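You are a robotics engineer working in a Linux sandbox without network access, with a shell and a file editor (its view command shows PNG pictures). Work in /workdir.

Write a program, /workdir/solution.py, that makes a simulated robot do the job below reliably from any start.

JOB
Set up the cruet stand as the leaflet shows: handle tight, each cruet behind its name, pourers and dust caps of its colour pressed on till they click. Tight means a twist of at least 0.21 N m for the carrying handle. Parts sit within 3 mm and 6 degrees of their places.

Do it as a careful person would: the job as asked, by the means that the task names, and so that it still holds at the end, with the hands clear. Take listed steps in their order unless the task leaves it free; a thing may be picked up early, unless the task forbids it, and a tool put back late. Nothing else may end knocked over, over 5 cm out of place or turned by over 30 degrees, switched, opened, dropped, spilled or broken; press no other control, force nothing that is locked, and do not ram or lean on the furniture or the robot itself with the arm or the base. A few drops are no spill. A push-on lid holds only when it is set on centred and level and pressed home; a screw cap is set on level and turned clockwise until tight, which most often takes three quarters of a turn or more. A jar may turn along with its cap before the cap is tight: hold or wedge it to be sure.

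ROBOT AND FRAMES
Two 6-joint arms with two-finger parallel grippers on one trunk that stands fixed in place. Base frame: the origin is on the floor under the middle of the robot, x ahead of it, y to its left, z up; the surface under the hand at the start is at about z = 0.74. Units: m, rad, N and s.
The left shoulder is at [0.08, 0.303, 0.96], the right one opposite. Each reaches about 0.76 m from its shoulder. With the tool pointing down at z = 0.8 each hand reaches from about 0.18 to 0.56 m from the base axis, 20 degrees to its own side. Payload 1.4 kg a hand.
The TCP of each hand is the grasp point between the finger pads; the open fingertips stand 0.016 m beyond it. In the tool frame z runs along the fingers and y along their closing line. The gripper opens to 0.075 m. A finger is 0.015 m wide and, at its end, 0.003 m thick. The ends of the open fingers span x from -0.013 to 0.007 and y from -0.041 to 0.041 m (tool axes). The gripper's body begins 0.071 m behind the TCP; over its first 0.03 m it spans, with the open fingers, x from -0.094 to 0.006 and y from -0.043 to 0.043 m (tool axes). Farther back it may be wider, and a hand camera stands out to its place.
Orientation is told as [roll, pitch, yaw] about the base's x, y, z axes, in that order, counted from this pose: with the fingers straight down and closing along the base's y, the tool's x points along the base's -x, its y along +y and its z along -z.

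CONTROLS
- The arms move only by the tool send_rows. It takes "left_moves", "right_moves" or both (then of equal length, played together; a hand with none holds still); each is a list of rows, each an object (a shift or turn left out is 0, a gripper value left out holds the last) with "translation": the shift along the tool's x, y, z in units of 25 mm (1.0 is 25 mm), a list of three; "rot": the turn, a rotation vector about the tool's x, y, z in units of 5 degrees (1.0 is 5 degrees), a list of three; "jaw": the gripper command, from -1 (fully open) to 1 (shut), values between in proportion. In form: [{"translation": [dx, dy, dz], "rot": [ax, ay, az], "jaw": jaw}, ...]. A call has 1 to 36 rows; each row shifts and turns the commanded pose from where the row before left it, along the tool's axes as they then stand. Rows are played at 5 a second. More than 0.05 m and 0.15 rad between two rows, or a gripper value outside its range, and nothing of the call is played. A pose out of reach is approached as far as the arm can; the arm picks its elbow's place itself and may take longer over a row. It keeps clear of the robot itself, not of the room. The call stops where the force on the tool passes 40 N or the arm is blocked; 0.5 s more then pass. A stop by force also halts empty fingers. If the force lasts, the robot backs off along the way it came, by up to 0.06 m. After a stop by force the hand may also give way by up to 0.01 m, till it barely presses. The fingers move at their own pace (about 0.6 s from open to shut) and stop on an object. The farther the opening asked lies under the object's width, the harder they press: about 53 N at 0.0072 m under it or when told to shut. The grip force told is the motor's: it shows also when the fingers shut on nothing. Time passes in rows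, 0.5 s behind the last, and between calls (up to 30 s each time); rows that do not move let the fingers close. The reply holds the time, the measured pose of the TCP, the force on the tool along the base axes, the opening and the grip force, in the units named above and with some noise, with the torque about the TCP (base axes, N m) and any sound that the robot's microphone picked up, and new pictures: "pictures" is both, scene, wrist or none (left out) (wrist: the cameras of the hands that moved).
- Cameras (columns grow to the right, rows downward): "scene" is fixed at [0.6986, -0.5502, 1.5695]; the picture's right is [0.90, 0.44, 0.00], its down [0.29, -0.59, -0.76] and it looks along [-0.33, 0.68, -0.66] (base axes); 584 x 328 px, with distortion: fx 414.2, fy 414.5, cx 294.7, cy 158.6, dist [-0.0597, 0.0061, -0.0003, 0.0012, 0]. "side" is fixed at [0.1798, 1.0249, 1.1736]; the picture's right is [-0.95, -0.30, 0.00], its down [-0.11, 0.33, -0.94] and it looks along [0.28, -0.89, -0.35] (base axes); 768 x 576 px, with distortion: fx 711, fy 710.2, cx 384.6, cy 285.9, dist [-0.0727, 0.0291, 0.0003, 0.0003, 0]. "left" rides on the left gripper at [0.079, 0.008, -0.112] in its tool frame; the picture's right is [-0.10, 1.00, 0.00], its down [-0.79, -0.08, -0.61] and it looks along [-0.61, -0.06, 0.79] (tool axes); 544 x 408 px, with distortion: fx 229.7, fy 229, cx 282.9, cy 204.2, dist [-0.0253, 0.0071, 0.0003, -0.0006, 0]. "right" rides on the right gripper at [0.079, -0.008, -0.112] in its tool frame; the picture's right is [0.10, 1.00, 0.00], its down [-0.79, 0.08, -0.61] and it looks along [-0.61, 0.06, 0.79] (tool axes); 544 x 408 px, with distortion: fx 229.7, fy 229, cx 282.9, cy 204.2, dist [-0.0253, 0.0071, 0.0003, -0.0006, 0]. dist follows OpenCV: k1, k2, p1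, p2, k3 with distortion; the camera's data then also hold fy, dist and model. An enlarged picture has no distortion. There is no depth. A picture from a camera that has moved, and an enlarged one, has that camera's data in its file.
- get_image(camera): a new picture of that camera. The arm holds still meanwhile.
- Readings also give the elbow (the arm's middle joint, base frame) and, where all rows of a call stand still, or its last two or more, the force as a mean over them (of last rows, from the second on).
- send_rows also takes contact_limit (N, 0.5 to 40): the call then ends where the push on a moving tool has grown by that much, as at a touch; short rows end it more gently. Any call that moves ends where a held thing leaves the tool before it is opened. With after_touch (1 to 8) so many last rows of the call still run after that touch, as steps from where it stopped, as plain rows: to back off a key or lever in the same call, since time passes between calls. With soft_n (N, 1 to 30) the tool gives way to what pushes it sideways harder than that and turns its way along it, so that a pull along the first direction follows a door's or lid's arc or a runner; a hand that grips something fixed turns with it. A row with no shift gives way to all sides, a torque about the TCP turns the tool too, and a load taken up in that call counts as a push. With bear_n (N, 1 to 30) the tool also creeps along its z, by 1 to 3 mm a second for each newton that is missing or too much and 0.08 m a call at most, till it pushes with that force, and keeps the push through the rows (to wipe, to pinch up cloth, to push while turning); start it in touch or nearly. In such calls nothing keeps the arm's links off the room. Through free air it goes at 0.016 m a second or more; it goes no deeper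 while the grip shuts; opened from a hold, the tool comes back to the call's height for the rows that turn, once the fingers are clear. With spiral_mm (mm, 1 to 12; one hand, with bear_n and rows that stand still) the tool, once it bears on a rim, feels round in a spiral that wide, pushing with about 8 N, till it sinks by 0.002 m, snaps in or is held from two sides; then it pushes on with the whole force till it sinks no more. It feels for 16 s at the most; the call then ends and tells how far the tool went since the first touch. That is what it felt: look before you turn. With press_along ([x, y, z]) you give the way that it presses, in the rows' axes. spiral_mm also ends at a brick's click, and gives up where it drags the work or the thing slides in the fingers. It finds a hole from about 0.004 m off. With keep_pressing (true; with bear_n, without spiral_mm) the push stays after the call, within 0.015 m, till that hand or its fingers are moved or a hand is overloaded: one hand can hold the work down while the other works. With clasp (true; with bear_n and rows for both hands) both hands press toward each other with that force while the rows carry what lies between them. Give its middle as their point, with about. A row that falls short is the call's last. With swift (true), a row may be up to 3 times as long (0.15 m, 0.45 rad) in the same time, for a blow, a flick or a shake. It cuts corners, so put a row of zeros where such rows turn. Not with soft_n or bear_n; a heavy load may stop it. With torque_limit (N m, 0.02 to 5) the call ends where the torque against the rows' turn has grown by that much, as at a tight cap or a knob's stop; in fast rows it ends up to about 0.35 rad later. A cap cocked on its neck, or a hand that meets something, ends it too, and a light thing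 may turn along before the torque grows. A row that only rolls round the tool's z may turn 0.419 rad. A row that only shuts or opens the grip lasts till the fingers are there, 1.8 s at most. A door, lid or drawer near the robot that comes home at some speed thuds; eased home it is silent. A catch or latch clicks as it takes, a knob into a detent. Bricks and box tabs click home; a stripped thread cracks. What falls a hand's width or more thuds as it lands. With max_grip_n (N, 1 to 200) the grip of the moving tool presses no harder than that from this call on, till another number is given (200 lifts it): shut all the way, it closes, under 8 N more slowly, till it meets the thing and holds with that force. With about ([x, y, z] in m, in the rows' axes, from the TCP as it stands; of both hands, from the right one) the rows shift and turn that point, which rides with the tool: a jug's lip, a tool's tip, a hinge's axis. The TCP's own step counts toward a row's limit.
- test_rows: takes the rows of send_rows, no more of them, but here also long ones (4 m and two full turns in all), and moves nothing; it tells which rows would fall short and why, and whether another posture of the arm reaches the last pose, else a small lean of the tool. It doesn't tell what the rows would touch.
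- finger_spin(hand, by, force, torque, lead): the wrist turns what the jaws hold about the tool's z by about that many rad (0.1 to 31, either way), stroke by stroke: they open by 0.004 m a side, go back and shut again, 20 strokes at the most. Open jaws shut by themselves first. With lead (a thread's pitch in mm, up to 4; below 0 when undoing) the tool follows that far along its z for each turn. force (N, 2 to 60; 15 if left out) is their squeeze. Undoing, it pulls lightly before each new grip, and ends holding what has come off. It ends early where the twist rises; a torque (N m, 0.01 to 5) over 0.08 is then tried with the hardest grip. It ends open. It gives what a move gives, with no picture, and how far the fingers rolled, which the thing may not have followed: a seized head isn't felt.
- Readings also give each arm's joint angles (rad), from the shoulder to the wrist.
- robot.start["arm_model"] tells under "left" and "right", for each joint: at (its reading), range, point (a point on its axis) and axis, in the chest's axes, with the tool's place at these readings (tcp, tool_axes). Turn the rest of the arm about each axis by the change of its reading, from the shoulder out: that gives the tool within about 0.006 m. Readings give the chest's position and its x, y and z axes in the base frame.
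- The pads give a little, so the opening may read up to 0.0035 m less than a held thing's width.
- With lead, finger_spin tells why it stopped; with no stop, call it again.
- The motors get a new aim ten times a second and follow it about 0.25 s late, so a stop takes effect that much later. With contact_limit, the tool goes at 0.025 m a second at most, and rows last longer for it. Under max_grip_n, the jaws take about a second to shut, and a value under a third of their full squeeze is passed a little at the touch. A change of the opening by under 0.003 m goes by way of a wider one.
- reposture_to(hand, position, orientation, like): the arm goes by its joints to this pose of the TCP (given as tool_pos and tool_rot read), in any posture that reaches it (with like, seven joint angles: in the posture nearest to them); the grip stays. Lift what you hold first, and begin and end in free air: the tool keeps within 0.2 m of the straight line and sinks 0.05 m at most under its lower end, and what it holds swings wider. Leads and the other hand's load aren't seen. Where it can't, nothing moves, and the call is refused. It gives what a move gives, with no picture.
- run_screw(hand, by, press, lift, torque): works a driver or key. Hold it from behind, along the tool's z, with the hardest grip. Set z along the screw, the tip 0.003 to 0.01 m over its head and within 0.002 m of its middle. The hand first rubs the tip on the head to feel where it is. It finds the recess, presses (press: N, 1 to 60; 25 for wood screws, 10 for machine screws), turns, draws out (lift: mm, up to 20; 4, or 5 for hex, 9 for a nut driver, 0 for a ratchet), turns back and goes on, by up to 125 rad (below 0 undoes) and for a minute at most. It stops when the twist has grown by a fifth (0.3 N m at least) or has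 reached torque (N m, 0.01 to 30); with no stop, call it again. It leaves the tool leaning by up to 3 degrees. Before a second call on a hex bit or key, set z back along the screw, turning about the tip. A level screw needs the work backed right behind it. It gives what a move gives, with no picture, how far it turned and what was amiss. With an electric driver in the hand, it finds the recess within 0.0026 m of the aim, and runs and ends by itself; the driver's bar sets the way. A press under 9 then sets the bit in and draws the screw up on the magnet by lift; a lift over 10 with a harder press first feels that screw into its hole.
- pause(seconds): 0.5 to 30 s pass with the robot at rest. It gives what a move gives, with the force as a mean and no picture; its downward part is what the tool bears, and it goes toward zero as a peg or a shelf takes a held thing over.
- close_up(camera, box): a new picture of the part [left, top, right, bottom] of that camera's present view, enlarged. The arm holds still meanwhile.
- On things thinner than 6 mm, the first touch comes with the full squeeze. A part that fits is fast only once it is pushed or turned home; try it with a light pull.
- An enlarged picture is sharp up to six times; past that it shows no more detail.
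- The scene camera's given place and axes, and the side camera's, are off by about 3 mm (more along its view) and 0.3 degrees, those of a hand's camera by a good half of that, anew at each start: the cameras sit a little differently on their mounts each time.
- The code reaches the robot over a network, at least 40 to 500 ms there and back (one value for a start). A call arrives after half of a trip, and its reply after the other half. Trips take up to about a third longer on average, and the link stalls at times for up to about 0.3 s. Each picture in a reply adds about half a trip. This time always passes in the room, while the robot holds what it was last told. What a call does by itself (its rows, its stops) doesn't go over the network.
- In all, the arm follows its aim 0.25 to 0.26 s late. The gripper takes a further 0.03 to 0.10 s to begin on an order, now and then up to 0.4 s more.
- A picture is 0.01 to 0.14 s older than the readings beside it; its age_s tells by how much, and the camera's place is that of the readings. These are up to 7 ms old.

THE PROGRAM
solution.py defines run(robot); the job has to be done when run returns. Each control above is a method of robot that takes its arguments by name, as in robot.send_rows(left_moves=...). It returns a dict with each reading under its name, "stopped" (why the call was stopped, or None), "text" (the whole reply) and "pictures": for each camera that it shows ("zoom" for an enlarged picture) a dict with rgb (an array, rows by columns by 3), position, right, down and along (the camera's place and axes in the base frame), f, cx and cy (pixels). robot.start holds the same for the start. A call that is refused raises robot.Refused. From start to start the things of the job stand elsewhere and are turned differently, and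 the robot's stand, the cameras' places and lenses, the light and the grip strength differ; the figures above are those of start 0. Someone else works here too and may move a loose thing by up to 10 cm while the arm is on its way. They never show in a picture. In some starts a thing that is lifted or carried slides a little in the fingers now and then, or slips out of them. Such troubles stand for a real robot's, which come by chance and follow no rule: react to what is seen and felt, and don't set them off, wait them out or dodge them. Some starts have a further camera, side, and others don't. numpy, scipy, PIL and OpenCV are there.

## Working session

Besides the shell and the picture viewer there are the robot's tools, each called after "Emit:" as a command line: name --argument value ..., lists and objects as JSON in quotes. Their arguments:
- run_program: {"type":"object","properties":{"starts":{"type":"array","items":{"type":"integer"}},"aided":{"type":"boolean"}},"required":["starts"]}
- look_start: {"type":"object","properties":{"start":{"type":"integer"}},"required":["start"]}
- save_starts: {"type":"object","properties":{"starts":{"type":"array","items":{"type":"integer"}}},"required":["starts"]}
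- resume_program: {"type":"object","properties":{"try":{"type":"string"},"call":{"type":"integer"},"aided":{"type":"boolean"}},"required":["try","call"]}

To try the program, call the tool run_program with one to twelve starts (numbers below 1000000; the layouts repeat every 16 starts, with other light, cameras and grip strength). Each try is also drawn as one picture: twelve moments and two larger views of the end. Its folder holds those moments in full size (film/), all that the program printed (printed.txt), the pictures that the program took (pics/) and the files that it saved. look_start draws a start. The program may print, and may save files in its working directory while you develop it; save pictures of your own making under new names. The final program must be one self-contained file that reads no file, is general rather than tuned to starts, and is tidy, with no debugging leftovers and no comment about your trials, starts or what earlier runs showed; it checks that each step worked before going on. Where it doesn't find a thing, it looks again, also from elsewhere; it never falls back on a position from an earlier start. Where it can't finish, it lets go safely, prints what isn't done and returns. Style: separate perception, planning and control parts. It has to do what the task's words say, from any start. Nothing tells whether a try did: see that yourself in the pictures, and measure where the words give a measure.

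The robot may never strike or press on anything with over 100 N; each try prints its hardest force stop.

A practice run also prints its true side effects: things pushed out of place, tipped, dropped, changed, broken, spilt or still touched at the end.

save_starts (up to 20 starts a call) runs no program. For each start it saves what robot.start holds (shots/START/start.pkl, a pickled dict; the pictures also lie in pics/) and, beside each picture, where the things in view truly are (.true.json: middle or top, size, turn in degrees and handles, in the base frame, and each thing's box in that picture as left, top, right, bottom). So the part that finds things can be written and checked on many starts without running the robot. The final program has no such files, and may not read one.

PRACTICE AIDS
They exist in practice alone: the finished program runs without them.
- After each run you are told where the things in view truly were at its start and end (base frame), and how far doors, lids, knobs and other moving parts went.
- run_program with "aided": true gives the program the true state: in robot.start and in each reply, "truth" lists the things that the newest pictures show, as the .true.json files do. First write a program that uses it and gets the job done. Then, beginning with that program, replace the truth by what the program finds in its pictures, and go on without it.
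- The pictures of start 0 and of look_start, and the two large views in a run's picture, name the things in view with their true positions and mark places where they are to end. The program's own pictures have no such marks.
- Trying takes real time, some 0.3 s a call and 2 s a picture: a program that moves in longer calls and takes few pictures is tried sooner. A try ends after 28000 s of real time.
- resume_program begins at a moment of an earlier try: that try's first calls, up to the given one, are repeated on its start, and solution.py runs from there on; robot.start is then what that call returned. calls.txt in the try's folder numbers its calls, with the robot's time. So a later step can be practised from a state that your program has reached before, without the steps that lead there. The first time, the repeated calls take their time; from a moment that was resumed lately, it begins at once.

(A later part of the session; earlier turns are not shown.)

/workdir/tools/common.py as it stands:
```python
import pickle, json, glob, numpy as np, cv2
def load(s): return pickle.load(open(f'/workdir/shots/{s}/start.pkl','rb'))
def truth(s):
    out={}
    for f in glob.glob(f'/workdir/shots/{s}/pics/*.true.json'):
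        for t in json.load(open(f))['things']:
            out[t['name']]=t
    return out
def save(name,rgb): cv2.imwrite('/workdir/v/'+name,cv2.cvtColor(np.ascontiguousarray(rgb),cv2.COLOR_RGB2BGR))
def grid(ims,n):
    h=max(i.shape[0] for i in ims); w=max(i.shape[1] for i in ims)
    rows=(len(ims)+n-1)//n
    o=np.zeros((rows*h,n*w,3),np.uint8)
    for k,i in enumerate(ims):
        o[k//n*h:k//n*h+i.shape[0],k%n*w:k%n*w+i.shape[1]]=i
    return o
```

```bash
cd /workdir && cat $(ls -d runs/* | tail -1)/printed.txt | cut -c1-900
```

```text
cmd [0. 0. 0.] got [0.1 0.2 0. ] rot [0. 0. 0.] F [0.7, 0.7, 0.4] 0.8 None 0.79
time_s: 0.8
left_tool_pos: [0.294, 0.156, 1.0287]
left_tool_rot: [0.002, 0.01, 0.0]
left_force: [0.7, 0.7, 0.4]
left_mean force: [0.15, 0.19, 0.13]
left_moment: [0.02, -0.01, -0.01]
left_gripper_width: 0.075
left_finger_force: 0.0
left_joint angles: [0.476, 0.182, 0.0, 1.435, 1.534, 1.567, 0.476]
left_elbow: [0.12, 0.269, 1.2199]
right_tool_pos: [0.3179, -0.099, 0.9711]
right_tool_rot: [0.007, 0.0, 0.004]
right_force: [0.3, 0.0, 0.1]
right_mean force: [0.09, 0.14, 0.21]
right_moment: [0.02, 0.0, 0.0]
right_gripper_width: 0.075
right_finger_force: 0.0
right_joint angles: [0.585, 0.347, 0.0, 1.454, 1.339, 1.564, 0.581]
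right_elbow: [0.151, -0.2391, 1.2081]
left joints allow a turn about the tool's z of: [2.618, -1.571]
chest position: [0.0002, 0.0001, 0.9599]
chest axes: [[1.0, 0.0, 0.0], [0.0, 1.0, 0.0], [0.0, 0.0, 1.0]]
cmd [0. 0. 0.] got [0.1 0.2 0. ] rot [0. 0. 0.] F [0.9, -0.6, -0.2] 1.6 None 0.69
cmd [0. 0. 0.] got [0.1 0.2 0. ] rot [0. 0. 0.] F [1.0, -0.5, -1.3] 2.5 None 0.59
cmd [ 0.  0. 40.] got [0.1 0.1 0. ] rot [0. 0. 0.] F [0.1, 0.6, -0.2] 3.3 None 0.69
cmd [ 0.  0. 40.] got [0.1 0.1 0. ] rot [0. 0. 0.] F [0.6, 0.3, -0.1] 4.1 None 0.66
cmd [ 0.  0. 40.] got [0.1 0.1 0. ] rot [0. 0. 0.] F [0.4, 0.7, -0.4] 4.9 None 0.7
cmd [0. 0. 0.] got [  1.2   0.2 -40.3] rot [0.2 0.3 0.2] F [2.6, -2.3, 1.2] 6.0 None 0.66
cmd [0. 0. 0.] got [  0.9  -0.1 -40.3] rot [0.2 0.3 0.1] F [2.6, -1.6, 1.1] 6.8 None 1.18
cmd [1. 0. 0.] got [  0.9  -0.3 -40.2] rot [0.2 0.3 0.1] F [1.2, -0.5, 0.6] 7.6 None 0.68
cmd [2. 0. 0.] got [  1.1   0.  -40.2] rot [0.2 0.3 0.1] F [-0.1, -0.6, -0.6] 8.5 None 0.51
cmd [3. 0. 0.] got [  1.7   0.  -40.2] rot [0.1 0.2 0.1] F [-0.6, -0.5, -0.7] 9.3 None 0.56
cmd [4. 0. 0.] got [  1.7   0.  -40.2] rot [ 0.1  0.2 -0. ] F [-1.4, -0.4, -0.6] 10.1 None 0.68
cmd [5. 0. 0.] got [  1.7   0.  -40.2] rot [ 0.1  0.2 -0. ] F [-0.2, -0.1, -0.1] 11.0 None 0.7
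cmd [6. 0. 0.] got [  2.4   0.8 -40.4] rot [ 0.1  0.2 -0. ] F [-1.6, 1.4, -1.5] 11.8 None 0.7
cmd [7. 0. 0.] got [  3.4   0.4 -40.1] rot [ 0.1  0.1 -0. ] F [-2.2, 1.3, -0.9] 12.6 None 1.15
cmd [8. 0. 0.] got [  5.4   1.  -40.3] rot [0.1 0.1 0.1] F [-3.1, 0.4, -1.9] 13.4 None 0.63
cmd [7. 0. 0.] got [  5.7   0.7 -40.4] rot [-0.   0.1  0.1] F [0.6, -1.0, 0.5] 14.3 None 0.6
cmd [6. 0. 0.] got [  5.5   0.6 -40.4] rot [ 0.   0.1 -0. ] F [0.0, -0.6, 0.1] 15.1 None 0.58
cmd [5. 0. 0.] got [  5.5   0.6 -40.9] rot [ 0.   0.1 -0. ] F [1.5, -0.3, 0.9] 15.9 None 0.48
cmd [4. 0. 0.] got [  5.2   0.2 -40.9] rot [ 0.   0.1 -0. ] F [1.7, -1.0, 1.9] 16.8 None 0.5
cmd [3. 0. 0.] got [  5.1   0.4 -40.9] rot [ 0.   0.1 -0.1] F [2.2, -1.4, 2.0] 17.6 None 0.56
cmd [2. 0. 0.] got [  3.1   0.7 -42. ] rot [ 0.1  0.2 -0.1] F [3.7, -1.6, 1.7] 18.4 None 1.13
cmd [1. 0. 0.] got [  3.2   0.9 -42. ] rot [ 0.1  0.3 -0.1] F [1.8, -1.3, 0.9] 19.3 None 0.48
cmd [0. 0. 0.] got [  1.6   1.6 -42.1] rot [ 0.1  0.3 -0. ] F [2.1, -1.0, 0.3] 20.1 None 0.71
cmd [-1.  0.  0.] got [  0.8   1.6 -41.7] rot [ 0.1  0.3 -0. ] F [1.7, -1.0, 0.2] 20.9 None 0.64
cmd [-2.  0.  0.] got [ -0.4   1.5 -42. ] rot [ 0.1  0.3 -0. ] F [0.5, 0.2, -0.5] 21.8 None 0.73
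cmd [0. 0. 0.] got [ -0.5   1.3 -41.9] rot [ 0.2  0.3 -0. ] F [2.5, -0.7, 1.3] 22.6 None 0.54
cmd [0. 1. 0.] got [ -0.4   1.4 -41.9] rot [ 0.1  0.3 -0. ] F [0.9, -0.4, 0.5] 23.5 None 1.26
cmd [0. 2. 0.] got [ -0.2   1.6 -41.9] rot [ 0.2  0.3 -0. ] F [1.4, -0.4, 0.5] 24.3 None 0.64
cmd [0. 3. 0.] got [ -0.6   2.  -41.8] rot [ 0.2  0.4 -0. ] F [-0.1, -0.5, -0.5] 25.1 None 0.64
cmd [0. 4. 0.] got [ -0.1   2.5 -41.6] rot [0.2 0.4 0.1] F [0.4, -0.9, 0.6] 25.9 None 0.67
cmd [0. 5. 0.] got [  0.1   3.  -41.6] rot [0.2 0.4 0.1] F [1.2, -0.4, -0.7] 26.8 None 0.65
cmd [0. 6. 0.] got [ -0.1   3.9 -41.4] rot [0.1 0.3 0.1] F [3.9, -1.8, 1.1] 27.6 None 0.65
cmd [0. 7. 0.] got [  0.1   5.3 -41.5] rot [0.2 0.3 0.1] F [3.4, -2.0, 2.0] 28.4 None 0.65
cmd [0. 8. 0.] got [ -0.4   6.7 -41.9] rot [0.2 0.4 0.1] F [0.7, -1.0, 0.0] 29.3 None 1.32
cmd [0. 7. 0.] got [ -0.2   6.5 -42. ] rot [0.2 0.3 0.1] F [1.2, -1.3, 0.5] 30.1 None 0.72
cmd [0. 6. 0.] got [ -0.4   6.3 -41.9] rot [0.2 0.3 0.1] F [0.5, -1.8, 0.2] 30.9 None 0.71
cmd [0. 5. 0.] got [ -0.3   5.4 -41.7] rot [ 0.2  0.3 -0.1] F [0.7, -0.4, -0.4] 31.8 None 0.66
cmd [0. 4. 0.] got [ -0.3   5.5 -41.7] rot [ 0.2  0.3 -0.1] F [-0.6, 0.1, -0.7] 32.6 None 0.67
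cmd [0. 3. 0.] got [ -0.6   5.  -41.6] rot [ 0.2  0.3 -0. ] F [0.1, 0.8, -1.6] 33.4 None 0.67
cmd [0. 2. 0.] got [ -0.5   4.  -40.9] rot [ 0.1  0.2 -0. ] F [-1.7, 0.6, -1.3] 34.2 None 0.75
cmd [0. 1. 0.] got [ -0.5   4.  -40.9] rot [ 0.1  0.2 -0. ] F [-1.4, 1.7, -1.6] 35.1 None 1.34
cmd [0. 0. 0.] got [  0.4   3.  -39.5] rot [ 0.   0.1 -0. ] F [-2.0, 1.3, -1.0] 35.9 None 0.75
cmd [ 0. -1.  0.] got [ -0.5   1.6 -39.6] rot [ 0.  -0.1 -0. ] F [-3.0, 3.2, -2.7] 36.8 None 0.55
cmd [ 0. -2.  0.] got [ -0.4   0.5 -39.8] rot [-0.  -0.1 -0.1] F [-1.7, 2.6, 0.2] 37.6 None 0.73
cmd [0. 0. 0.] got [ -0.3   0.8 -39.9] rot [ 0.  -0.1 -0. ] F [0.4, 0.7, 0.2] 38.4 None 0.67
cmd [0. 0. 1.] got [ -0.7   0.6 -39.7] rot [ 0.   0.1 -0.1] F [0.6, -0.4, -0.5] 39.3 None 0.71
cmd [0. 0. 2.] got [ -1.3   0.7 -38.9] rot [ 0.1  0.1 -0.1] F [0.1, 1.3, 0.1] 40.1 None 1.34
cmd [0. 0. 3.] got [ -1.4   1.  -38.8] rot [ 0.1  0.2 -0. ] F [-1.2, 1.8, -1.1] 40.9 None 0.67
cmd [0. 0. 4.] got [ -1.4   1.  -37.6] rot [ 0.1  0.2 -0. ] F [-3.0, 1.5, -2.0] 41.8 None 0.7
cmd [0. 0. 5.] got [ -1.    1.  -36.4] rot [-0.   0.1 -0. ] F [-0.8, 1.9, -1.3] 42.6 None 0.74
cmd [0. 0. 6.] got [ -1.2   1.3 -36.2] rot [ 0.1  0.2 -0. ] F [-0.3, 0.4, -1.8] 43.4 None 0.66
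cmd [0. 0. 7.] got [ -1.4   1.5 -35.1] rot [ 0.1  0.2 -0. ] F [-1.0, 0.3, -0.4] 44.2 None 0.65
cmd [0. 0. 8.] got [ -0.7   1.1 -33.2] rot [0. 0. 0.] F [-2.5, 1.2, -2.5] 45.1 None 0.71
cmd [0. 0. 7.] got [ -0.6   1.1 -33.3] rot [0. 0. 0.] F [0.1, 0.8, 0.1] 45.9 None 1.34
cmd [0. 0. 6.] got [ -0.4   1.  -33.3] rot [ 0.  -0.1 -0. ] F [-0.7, 0.2, 0.1] 46.7 None 0.75
cmd [0. 0. 5.] got [ -0.4   1.  -33.3] rot [ 0.  -0.1 -0. ] F [-0.2, 0.3, 0.0] 47.6 None 0.73
cmd [0. 0. 4.] got [  0.1   0.3 -34.7] rot [-0.1 -0.3 -0.1] F [1.3, 0.0, 0.9] 48.4 None 0.76
cmd [0. 0. 3.] got [  0.1   0.3 -34.7] rot [-0.1 -0.2 -0.1] F [1.7, 0.3, 1.2] 49.2 None 0.73
cmd [0. 0. 2.] got [ -0.1   0.5 -36.2] rot [-0.1 -0.1  0. ] F [1.0, -0.4, 0.5] 50.1 None 0.74
cmd [0. 0. 1.] got [  0.7   1.2 -36.8] rot [-0.1 -0.2  0.1] F [2.1, -2.4, 2.0] 50.9 None 0.7
cmd [0. 0. 0.] got [  0.6   0.7 -38.2] rot [-0.1 -0.2  0.1] F [-0.1, -0.1, 1.5] 51.7 None 1.37
cmd [ 0.  0. -1.] got [ -0.4   0.9 -40.3] rot [0. 0. 0.] F [2.0, -0.4, 1.0] 52.5 None 0.72
cmd [ 0.  0. -2.] got [  0.1   0.7 -40.9] rot [-0.1 -0.1  0. ] F [1.2, -0.9, 0.4] 53.4 None 0.72
cmd [0. 0. 0.] got [ -0.5   1.  -40.7] rot [0. 0. 0.] F [-0.4, 0.2, -1.4] 54.2 None 0.72
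cmd [50.  0.  0.] got [ 47.   -0.3 -40.7] rot [-0.1 -0.1  0.1] F [-3.5, 1.5, -2.1] 55.2 None 0.93
cmd [50.  0.  0.] got [ 47.2  -0.3 -40.8] rot [-0.1 -0.2  0.1] F [-2.4, 0.6, -0.5] 56.1 None 0.72
cmd [  50. -100.    0.] got [ 49.6 -95.8 -40.9] rot [-0.1 -0.2 -0.1] F [-3.8, 3.3, -1.6] 57.5 None 1.81
cmd [  50. -100.    0.] got [ 49.6 -96.  -40.8] rot [-0.2 -0.2 -0.1] F [-3.5, 2.7, -1.4] 58.9 None 1.17
time_s: 58.9
left_tool_pos: [0.3435, 0.0598, 0.9879]
left_tool_rot: [-0.002, 0.007, -0.002]
left_force: [-3.5, 2.7, -1.4]
left_mean force: [-2.89, 1.95, -1.69]
left_moment: [-0.03, -0.04, -0.03]
left_gripper_width: 0.075
left_finger_force: 0.0
left_joint angles: [0.632, 0.553, 0.0, 1.086, 1.508, 1.566, 0.63]
left_elbow: [0.188, 0.2062, 1.185]
right_tool_pos: [0.3179, -0.099, 0.9711]
right_tool_rot: [0.007, 0.0, 0.004]
right_force: [-0.8, -1.0, 0.1]
right_mean force: [-0.07, 0.21, -0.07]
right_moment: [0.03, -0.02, 0.0]
right_gripper_width: 0.075
right_finger_force: 0.0
right_joint angles: [0.585, 0.346, 0.0, 1.454, 1.339, 1.564, 0.581]
right_elbow: [0.151, -0.2391, 1.2081]
left joints allow a turn about the tool's z of: [0.349, -1.396]
chest position: [0.0002, 0.0001, 0.9599]
chest axes: [[1.0, 0.0, 0.0], [0.0, 1.0, 0.0], [0.0, 0.0, 1.0]]
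{'stopped': None, 'text': 'left hand would fall short: row 1 (row 1: joint 4 at its end (1 is at the shoulder); short by 0.236 m and 0.0 rad; no clear posture reaches the last pose from here)', 'left hand would fall short': 'row 1 (row 1: joint 4 at its end (1 is at the shoulder); short by 0.236 m and 0.0 rad; no clear posture reaches the last pose from here)', 'pictures': {}}
{'stopped': None, 'text': 'taken', 'taken': ''}
matmul 0.03684186935424805
2 /workdir/runs/003_start2
```

```bash
cd /workdir && cat > tools/a.py <<'E'
from common import *
for s in range(16):
    T=truth(s)
    print(s,[(n,T[n]['centre'],T[n]['size'],T[n]['yaw'],T[n]['tilt']) for n in ('peg block','leaflet') if n in T], [(t['centre'],t['yaw']) for n,t in T.items() if n=='green name slat'])
ims=[]
for s in (2,7,14):
    ims+=[load(s)['pictures'][c]['rgb'] for c in ('right','left')]
save('hands.png',grid(ims,2))
E
cd tools && python3 a.py
```

```text
0 [] [([0.38, -0.448, 0.749], -90.0)]
1 [] [([0.38, -0.548, 0.749], -90.0)]
2 [('peg block', [0.454, -0.149, 0.754], [0.166, 0.056, 0.028], -93.0, 0), ('leaflet', [0.642, 0.117, 0.873], [0.42, 0.193, 0.265], -93.0, 0)] []
3 [('peg block', [0.539, -0.223, 0.754], [0.166, 0.056, 0.028], -101.0, 0), ('leaflet', [0.717, -0.096, 0.873], [0.42, 0.193, 0.265], -92.0, 0)] [([0.38, -0.548, 0.749], -90.0)]
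4 [('peg block', [0.438, -0.238, 0.754], [0.166, 0.056, 0.028], -109.0, 0), ('leaflet', [0.611, 0.14, 0.873], [0.42, 0.193, 0.265], -87.0, 0)] [([0.28, -0.548, 0.749], -90.0)]
5 [('peg block', [0.569, -0.231, 0.754], [0.166, 0.056, 0.028], -80.0, 0)] [([0.43, -0.548, 0.749], -90.0)]
6 [('peg block', [0.449, -0.127, 0.754], [0.166, 0.056, 0.028], -108.0, 0), ('leaflet', [0.619, 0.13, 0.873], [0.42, 0.193, 0.265], -90.0, 0)] []
7 [('peg block', [0.48, -0.139, 0.754], [0.166, 0.056, 0.028], -105.0, 0), ('leaflet', [0.677, 0.035, 0.873], [0.42, 0.193, 0.265], -88.0, 0)] [([0.33, -0.498, 0.749], -90.0)]
8 [('peg block', [0.441, -0.056, 0.754], [0.166, 0.056, 0.028], -91.0, 0), ('leaflet', [0.6, 0.07, 0.873], [0.42, 0.193, 0.265], -93.0, 0)] [([0.28, -0.498, 0.749], -90.0)]
9 [('peg block', [0.45, -0.154, 0.754], [0.166, 0.056, 0.028], -85.0, 0), ('leaflet', [0.66, 0.149, 0.873], [0.42, 0.193, 0.265], -95.0, 0)] [([0.33, -0.498, 0.749], -90.0)]
10 [] [([0.33, -0.498, 0.749], -90.0)]
11 [('peg block', [0.449, -0.187, 0.754], [0.166, 0.056, 0.028], -86.0, 0), ('leaflet', [0.662, -0.018, 0.873], [0.42, 0.193, 0.265], -93.0, 0)] [([0.33, -0.498, 0.749], -90.0)]
12 [] [([0.38, -0.448, 0.749], -90.0)]
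13 [] [([0.33, -0.448, 0.749], -90.0)]
14 [('leaflet', [0.331, -0.643, 0.873], [0.42, 0.193, 0.265], -135.0, 0)] [([0.093, -0.373, 0.749], -135.0)]
15 [('peg block', [0.558, -0.186, 0.754], [0.166, 0.056, 0.028], -110.0, 0)] [([0.43, -0.498, 0.749], -90.0)]
```

View /workdir/v/hands.png

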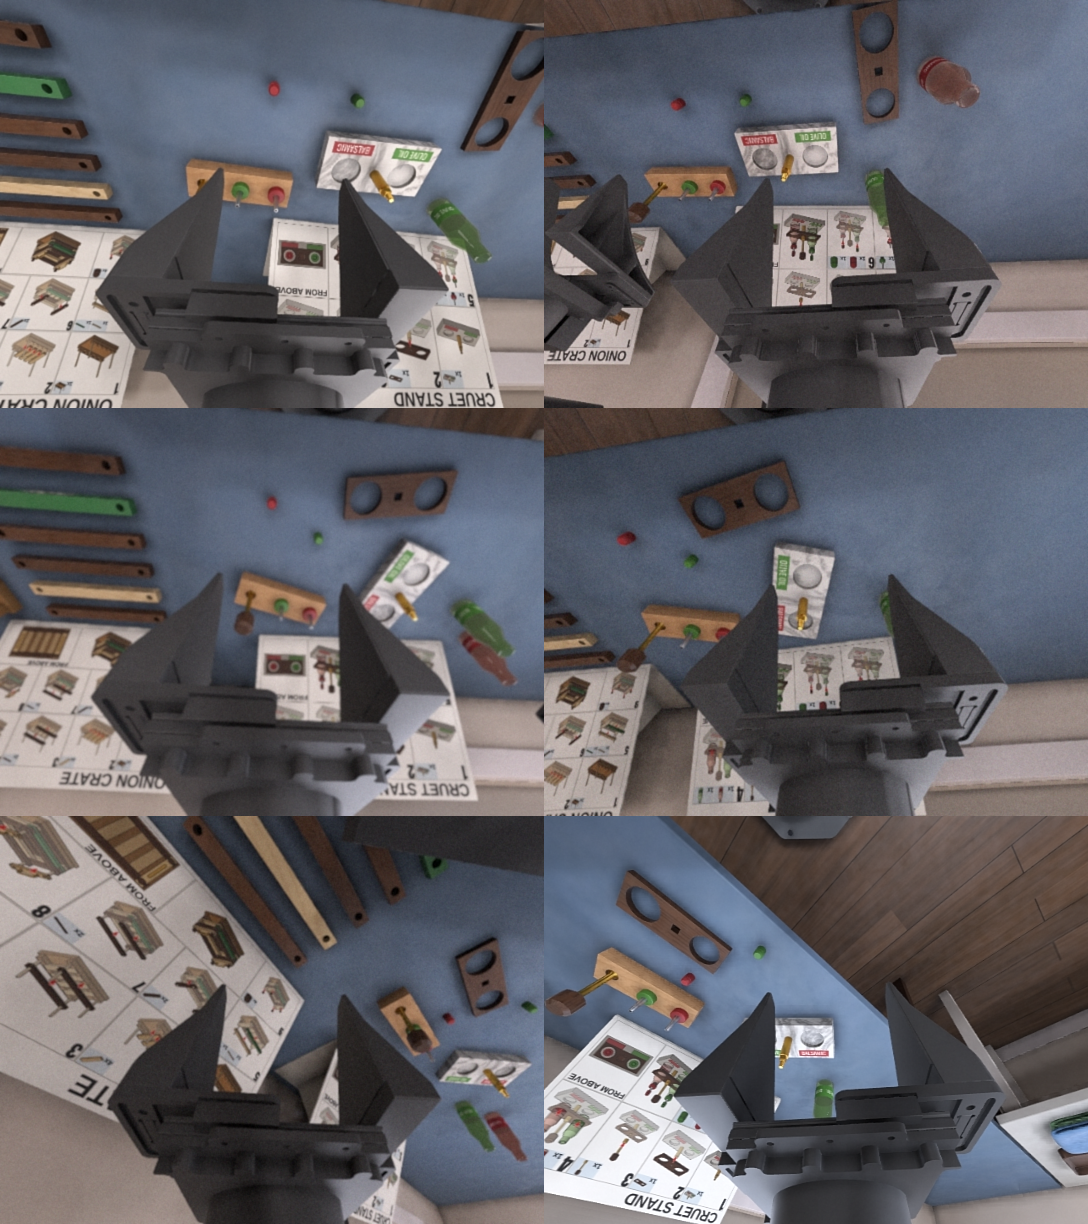

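```bash
cd /workdir && mkdir -p src && cat > tools/kin0.py <<'E'
import numpy as np, pickle
from scipy.spatial.transform import Rotation as Ro
from common import *
for s in (0,2,14):
  m=load(s)['arm_model']
  for h in ('left','right'):
    a=m[h]; idx=[0,1,3,4,5,6]
    at=np.array(a['at'])[idx]; P=np.array(a['point'])[idx]; A=np.array(a['axis'])[idx]
    q=np.array([0,0,np.pi/2,np.pi/2,np.pi/2,0])
    R=np.eye(3); t=np.zeros(3); out=[]
    for i in range(6):
        out.append((R@P[i]+t,R@A[i]))
        Ri=Ro.from_rotvec(A[i]/np.linalg.norm(A[i])*(q[i]-at[i])).as_matrix()
        t=R@(P[i]-Ri@P[i])+t; R=R@Ri
    np.set_printoptions(precision=4,suppress=True,linewidth=200)
    print(h,[ (o[0].round(4).tolist(),o[1].round(3).tolist()) for o in out], R@np.array(a['tcp'])+t, (R@np.array(a['tool_axes']).T).round(4).tolist())
for s in range(16):
    st=load(s)
    for h in ('left','right'):
        R=Ro.from_euler('xyz',st[h+'_tool_rot']).as_matrix()@np.diag([-1.,1,-1]); p=st['pictures'][h]
        print(s,h,R.T@(p['position']-st[h+'_tool_pos']),R.T@p['right'],R.T@p['along'],p['f'],p['fy'],p['cx'],p['cy'],p['dist'][:2]) if s<5 else 0
E
cd tools && python3 kin0.py
```

```text
left [([0.06, 0.3, -0.0409], [0.0, 0.0, -1.0]), ([0.08, 0.3, 0.0], [-0.0, 1.0, 0.0]), ([0.08, 0.3, 0.264], [-0.0, 1.0, 0.0]), ([0.325, 0.3, 0.324], [-0.0, 1.0, 0.0]), ([0.3645, 0.3, 0.25], [1.0, 0.0, -0.0]), ([0.325, 0.3, 0.2147], [-0.0, -0.0, 1.0])] [0.281  0.3    0.0837] [[-1.0, 0.0001, 0.0], [0.0001, 1.0, 0.0001], [0.0, 0.0001, -1.0]]
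right [([0.06, -0.3, -0.0409], [0.0, 0.0, 1.0]), ([0.08, -0.3, -0.0], [0.0, 1.0, 0.0]), ([0.08, -0.3, 0.264], [0.0, 1.0, 0.0]), ([0.325, -0.2999, 0.324], [0.0, 1.0, 0.0]), ([0.3645, -0.3, 0.25], [-1.0, 0.0, 0.0]), ([0.325, -0.3, 0.2147], [-0.0, -0.0, -1.0])] [ 0.281  -0.3     0.0837] [[-1.0, 0.0001, -0.0], [0.0002, 1.0, -0.0], [0.0001, 0.0, -1.0]]
left [([0.06, 0.3, -0.0409], [0.0, 0.0, -1.0]), ([0.08, 0.3, 0.0], [0.0, 1.0, 0.0]), ([0.08, 0.3, 0.2639], [0.0, 1.0, -0.0]), ([0.325, 0.3, 0.324], [0.0, 1.0, 0.0]), ([0.3645, 0.3, 0.2499], [1.0, 0.0, 0.0]), ([0.325, 0.3001, 0.2147], [0.0, -0.0, 1.0])] [0.281  0.3    0.0836] [[-1.0, -0.0, -0.0], [0.0, 1.0, 0.0001], [0.0, 0.0001, -1.0]]
right [([0.06, -0.3, -0.0409], [0.0, 0.0, 1.0]), ([0.0801, -0.3, 0.0], [0.0, 1.0, 0.0]), ([0.08, -0.2999, 0.264], [0.0, 1.0, 0.0]), ([0.3251, -0.2999, 0.324], [0.0, 1.0, 0.0]), ([0.3645, -0.3, 0.2499], [-1.0, 0.0, 0.0]), ([0.325, -0.3, 0.2147], [-0.0, 0.0, -1.0])] [ 0.281  -0.3001  0.0837] [[-1.0, 0.0, -0.0], [0.0, 1.0, 0.0], [0.0001, 0.0, -1.0]]
left [([0.06, 0.3, -0.0409], [0.0, 0.0, -1.0]), ([0.08, 0.3, 0.0], [0.0, 1.0, 0.0]), ([0.08, 0.2999, 0.264], [0.0, 1.0, 0.0]), ([0.325, 0.3, 0.324], [0.0, 1.0, 0.0]), ([0.3645, 0.3, 0.25], [1.0, -0.0, 0.0]), ([0.3251, 0.3, 0.2147], [-0.0, -0.0, 1.0])] [0.2811 0.3    0.0837] [[-1.0, 0.0001, 0.0], [0.0001, 1.0, 0.0001], [-0.0, 0.0, -1.0]]
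right [([0.06, -0.3, -0.0409], [0.0, 0.0, 1.0]), ([0.08, -0.3, 0.0], [-0.0, 1.0, 0.0]), ([0.08, -0.3, 0.264], [-0.0, 1.0, -0.0]), ([0.325, -0.3, 0.324], [-0.0, 1.0, 0.0]), ([0.3645, -0.3, 0.25], [-1.0, -0.0, 0.0]), ([0.3251, -0.3, 0.2147], [-0.0, 0.0, -1.0])] [ 0.281  -0.3     0.0837] [[-1.0, -0.0001, -0.0001], [-0.0001, 1.0, 0.0001], [0.0001, 0.0001, -1.0]]
0 left [ 0.0796  0.0087 -0.1129] [-0.0974  0.9953 -0.0001] [-0.6099 -0.0595  0.7902] 229.7 229.0 282.9 204.2 [-0.0253  0.0071]
0 right [ 0.0785 -0.0089 -0.1128] [ 0.0979  0.9953 -0.0005] [-0.61    0.0603  0.7901] 229.7 229.0 282.9 204.2 [-0.0253  0.0071]
1 left [ 0.0798  0.0074 -0.1128] [-0.0969  0.9953  0.0002] [-0.6098 -0.0594  0.7904] 229.7 229.0 282.9 204.2 [-0.0253  0.0071]
1 right [ 0.0781 -0.0074 -0.1127] [0.0988 0.9951 0.002 ] [-0.6096  0.0588  0.7906] 229.7 229.0 282.9 204.2 [-0.0253  0.0071]
2 left [ 0.0793  0.0088 -0.1126] [-0.0965  0.9954  0.0008] [-0.6088 -0.0597  0.791 ] 229.7 229.0 282.9 204.2 [-0.0253  0.0071]
2 right [ 0.079  -0.009  -0.1126] [0.0978 0.9952 0.0001] [-0.6078  0.0597  0.7918] 229.7 229.0 282.9 204.2 [-0.0253  0.0071]
3 left [ 0.0799  0.007  -0.1127] [-0.0969  0.9953  0.0007] [-0.6076 -0.0597  0.792 ] 229.7 229.0 282.9 204.2 [-0.0253  0.0071]
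3 right [ 0.078  -0.0069 -0.113 ] [ 0.0975  0.9952 -0.0002] [-0.6072  0.0597  0.7923] 229.7 229.0 282.9 204.2 [-0.0253  0.0071]
4 left [ 0.0785  0.0092 -0.1131] [-0.098   0.9952 -0.0003] [-0.6093 -0.0598  0.7907] 229.7 229.0 282.9 204.2 [-0.0253  0.0071]
4 right [ 0.0795 -0.0093 -0.1125] [ 0.0982  0.9951 -0.0007] [-0.6092  0.0608  0.7907] 229.7 229.0 282.9 204.2 [-0.0253  0.0071]
```

```bash
cd /workdir && cat > tools/a.py <<'E'
from common import *
def ortho(p,z=0.74,res=0.0026,X=(0.05,0.85),Y=(-0.45,0.55)):
    xs=np.arange(X[1],X[0],-res); ys=np.arange(Y[1],Y[0],-res)
    P=np.stack(np.meshgrid(xs,ys,indexing='ij')+(np.full((len(xs),len(ys)),z),),-1)-p['position']
    d=P@p['along']; u=P@p['right']/d; v=P@p['down']/d
    r2=u*u+v*v; k=1+p['dist'][0]*r2+p['dist'][1]*r2*r2
    return cv2.remap(p['rgb'],(u*k*p['f']+p['cx']).astype('f4'),(v*k*p['fy']+p['cy']).astype('f4'),cv2.INTER_LINEAR)
ims=[]
for s in range(16):
    st=load(s);T=truth(s)
    im=ortho(st['pictures']['scene']).copy()
    px=lambda x,y:(int((0.55-y)/0.0026),int((0.85-x)/0.0026))
    for y in (.3,-.3):
        cv2.circle(im,px(.06,y),int(.42/.0026),(255,255,0),1); cv2.circle(im,px(.06,y),int(.5/.0026),(255,128,0),1)
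    for n,t in T.items():
        if 'slat' in n or 'board' in n: continue
        c=t['centre'];a=np.radians(t['yaw']);w=t['size']
        pts=[px(c[0]+i*w[0]/2*np.cos(a)-j*w[1]/2*np.sin(a),c[1]+i*w[0]/2*np.sin(a)+j*w[1]/2*np.cos(a)) for i,j in((1,1),(1,-1),(-1,-1),(-1,1))]
        cv2.polylines(im,[np.array(pts)],True,(255,0,255),1)
    cv2.putText(im,str(s),(5,20),0,.7,(255,255,255),2)
    ims.append(im)
save('ortho.png',grid(ims,4))
E
cd tools && python3 a.py
```

```text
(no output)
```

View /workdir/v/ortho.png

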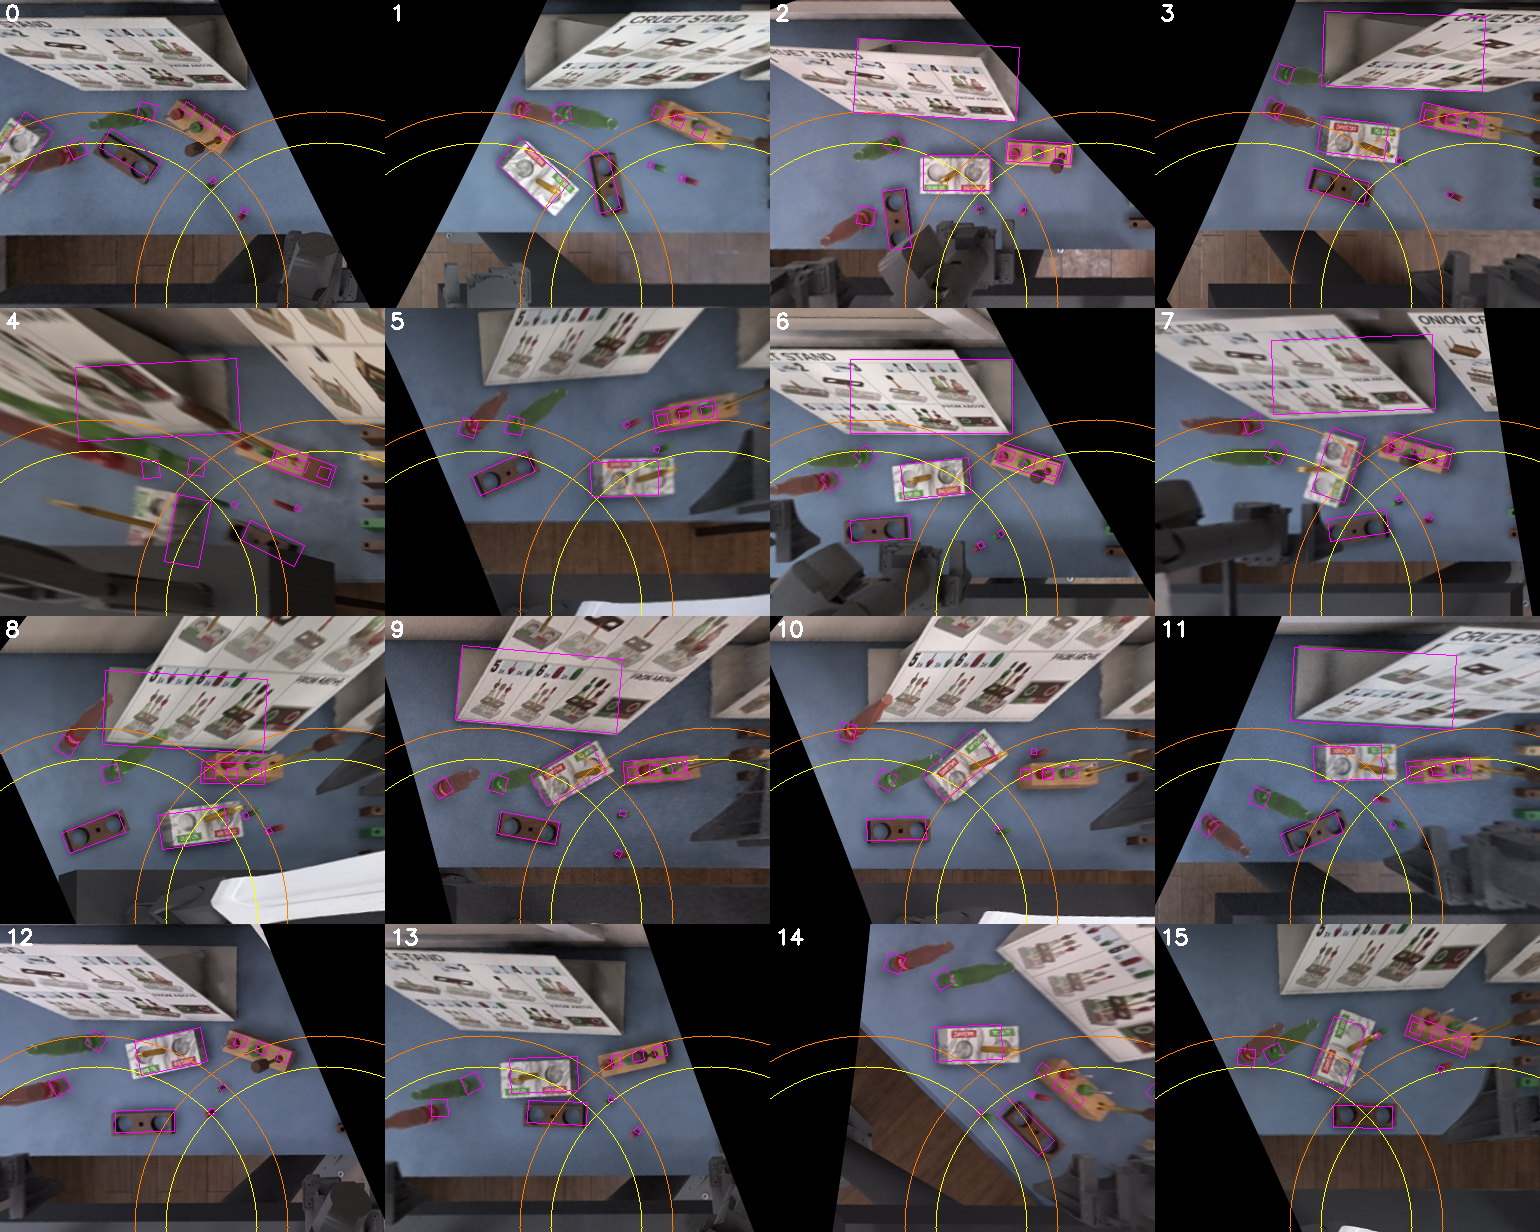

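```bash
cd /workdir && cat > src/lib0.py <<'E'
import numpy as np, pickle, time, cv2
from scipy.spatial.transform import Rotation as Ro
R0=np.diag([-1.,1,-1])
np.set_printoptions(precision=4,suppress=True,linewidth=200)
def rx(a): c,s=np.cos(a),np.sin(a); return np.array([[1,0,0],[0,c,-s],[0,s,c]])
def ry(a): c,s=np.cos(a),np.sin(a); return np.array([[c,0,s],[0,1,0],[-s,0,c]])
def rz(a): c,s=np.cos(a),np.sin(a); return np.array([[c,-s,0],[s,c,0],[0,0,1]])
def expm(v): return Ro.from_rotvec(v).as_matrix()
def logm(R): return Ro.from_matrix(R).as_rotvec()
def tool_rot(az,tilt): return rz(az)@ry(-tilt)@R0
SIDE={'left':1,'right':-1}
LO=np.array([-2.55,-1.5,0.3,-1.5,-1.4,-2.0]); HI=np.array([2.55,2.0,2.8,1.5,1.4,2.0])
def canon(h,q):
    s=SIDE[h]; return np.array([-s*q[0],q[1],q[3],q[4],s*(q[5]-np.pi/2),s*q[6]])
def fk(h,q,full=False):
    A=rz(q[0]); ph=q[1]+q[2]+q[3]-np.pi
    s=np.array([0.06,0.3*SIDE[h],0.96]); j2=s+A@[0.02,0,0]; j3=j2+A@ry(q[1])@[0,0,0.264]
    j4=j3+A@ry(q[1]+q[2]-np.pi/2)@[0.245,0,0.06]; w=j4+A@ry(ph)@[0,0,-0.074]
    R=A@ry(ph)@rx(q[4])@rz(q[5])@R0; p=w+R@[0.044,0,0.1663]
    if full: return p,R,[s,j2,j3,j4,w,w],[np.array([0,0,1.]),A[:,1],A[:,1],A[:,1],(A@ry(ph))[:,0],-R[:,2]]
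    return p,R
def ik(h,p,R):
    w=p-R@[0.044,0,0.1663]-[0.06,0.3*SIDE[h],0.96]
    a=np.arctan2(w[1],w[0]); M=rz(-a)@R@R0
    b=-np.arcsin(np.clip(M[1,2],-1,1)); ph=np.arctan2(M[0,2],M[2,2]); c=np.arctan2(M[1,0],M[1,1])
    r=np.hypot(w[0],w[1])-0.02+0.074*np.sin(ph); z=w[2]+0.074*np.cos(ph)
    L1,L2=0.264,np.hypot(.245,.06); d=np.hypot(r,z)
    k=(d*d-L1*L1-L2*L2)/(2*L1*L2)
    if abs(k)>1: return None
    e=np.arccos(k); q2=np.arctan2(r,z)-np.arctan2(L2*np.sin(e),L1+L2*k); q3=e+np.arctan2(.06,.245)
    q=np.array([a,q2,q3,ph+np.pi-q2-q3,b,c])
    return q if np.all(q>LO) and np.all(q<HI) else None
class Rec:
    def __init__(s,robot): s.r=robot; s.log=[('start',{},robot.start)]; s.last=robot.start; s.Refused=robot.Refused; s.start=robot.start
    def __getattr__(s,n):
        def f(**k):
            r=getattr(s.r,n)(**k); s.log.append((n,k,r))
            if 'left_tool_pos' in r: s.last=r
            return r
        return f
    def dump(s): pickle.dump(s.log,open('log.pkl','wb'))
def pose(r,h): return np.array(r[h+'_tool_pos']), Ro.from_euler('xyz',r[h+'_tool_rot']).as_matrix()@R0
def rows_to(p0,R0_,p1,R1,step=0.025,astep=0.12):
    w=logm(R0_.T@R1); n=int(max(1,np.ceil(np.linalg.norm(p1-p0)/step),np.ceil(np.linalg.norm(w)/astep)))
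    return [{'translation':list((R0_@expm(w*i/n)).T@(p1-p0)/n/0.025),'rot':list(w/n/np.radians(5))} for i in range(n)]
def goto(rb,h,p,R,fine=0,**k):
    for i in range(1+fine):
        p0,Rn=pose(rb.last,h)
        if i and np.linalg.norm(p0-p)<0.0007: break
        r=rb.send_rows(**{h+'_moves':rows_to(p0,Rn,np.array(p),R)},**k)
        if r['stopped']: print('stopped',r['stopped']); break
    return r
def jaw(rb,h,w,**k): return rb.send_rows(**{h+'_moves':[{'jaw':1-2*w/0.075}]},**k)
def zoom(rb,cam,pts,pic=None,margin=4):
    P=(pic or rb.start['pictures'][cam])
    C,A=P['position'],np.array([P['right'],P['down'],P['along']])
    if cam in SIDE:
        p0,Rs=pose(rb.start,cam); p1,R1=pose(rb.last,cam)
        C=p1+R1@Rs.T@(C-p0); A=A@Rs@R1.T
    X=(np.array(pts)-C)@A.T; u=X[:,:2]/X[:,2:]; r2=(u*u).sum(1,keepdims=True); u=u*(1+P['dist'][0]*r2+P['dist'][1]*r2*r2)*P['f']+[P['cx'],P['cy']]
    H,W=P['rgb'].shape[:2]
    b=[max(0,u[:,0].min()-margin),max(0,u[:,1].min()-margin),min(W,u[:,0].max()+margin),min(H,u[:,1].max()+margin)]
    return rb.close_up(camera=cam,box=[int(x) for x in b])
def boxpts(c,s): return np.array(c)+np.array([[i,j,k] for i in(-.5,.5) for j in(-.5,.5) for k in(-.5,.5)])*s
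E
cat > src/exp1.py <<'E'
def run(robot):
    rb=Rec(robot)
    try: main(rb)
    finally: rb.dump()
def main(rb):
    T={t['name']:t for t in rb.start['truth']}
    B=np.array(T['marble base']['centre']); B[2]=0.77
    rng=np.random.default_rng(1)
    park={'left':[0.25,0.45,0.99],'right':[0.25,-0.45,0.99]}
    for h in SIDE: goto(rb,h,park[h],tool_rot(0,0))
    for cam in ('scene','side'):
        zoom(rb,cam,boxpts(B+[0,0,.017],[.17,.17,.1]))
    for h in SIDE:
        n=0
        goto(rb,h,[0.3,0.1*SIDE[h],0.98],tool_rot(0,0))
        while n<24:
            az=np.arctan2(B[1]-.3*SIDE[h],B[0]-.06)+rng.uniform(-1.3,1.3); tl=rng.uniform(0,0.6)
            R=tool_rot(az,tl); p=B+[rng.uniform(-.07,.1),rng.uniform(-.12,.12),rng.uniform(.15,.22)]
            if p[0]>0.46 or ik(h,p,R) is None: continue
            C=p+R@[0.079,0,-0.113]; d=R.T@(B-C); al=d@[-.61,0,.79]; dn=d@[-.79,0,-.61]
            if not(-.6<dn/al<-.25 and abs(d[1]/al)<.55): continue
            p0,Rn=pose(rb.last,h); w=logm(Rn.T@R)
            if any(ik(h,p0+(p-p0)*t,Rn@expm(w*t)) is None for t in np.linspace(0.1,1,10)): continue
            r=goto(rb,h,p,R); n+=1
            q=canon(h,r[h+'_joint angles']); pp,RR=pose(r,h)
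            print(h,n,'err',(pp-p)*1000,'fk',(fk(h,q)[0]-pp)*1000,np.degrees(logm(fk(h,q)[1]@RR.T)))
            zoom(rb,h,boxpts(B+[0,0,.01],[.13,.21,.09]),margin=10)
        goto(rb,h,[0.3,0.1*SIDE[h],0.98],tool_rot(0,0))
        goto(rb,h,park[h],tool_rot(0,0))
E
cat src/lib0.py src/exp1.py > solution.py
```

```text
(no output)
```

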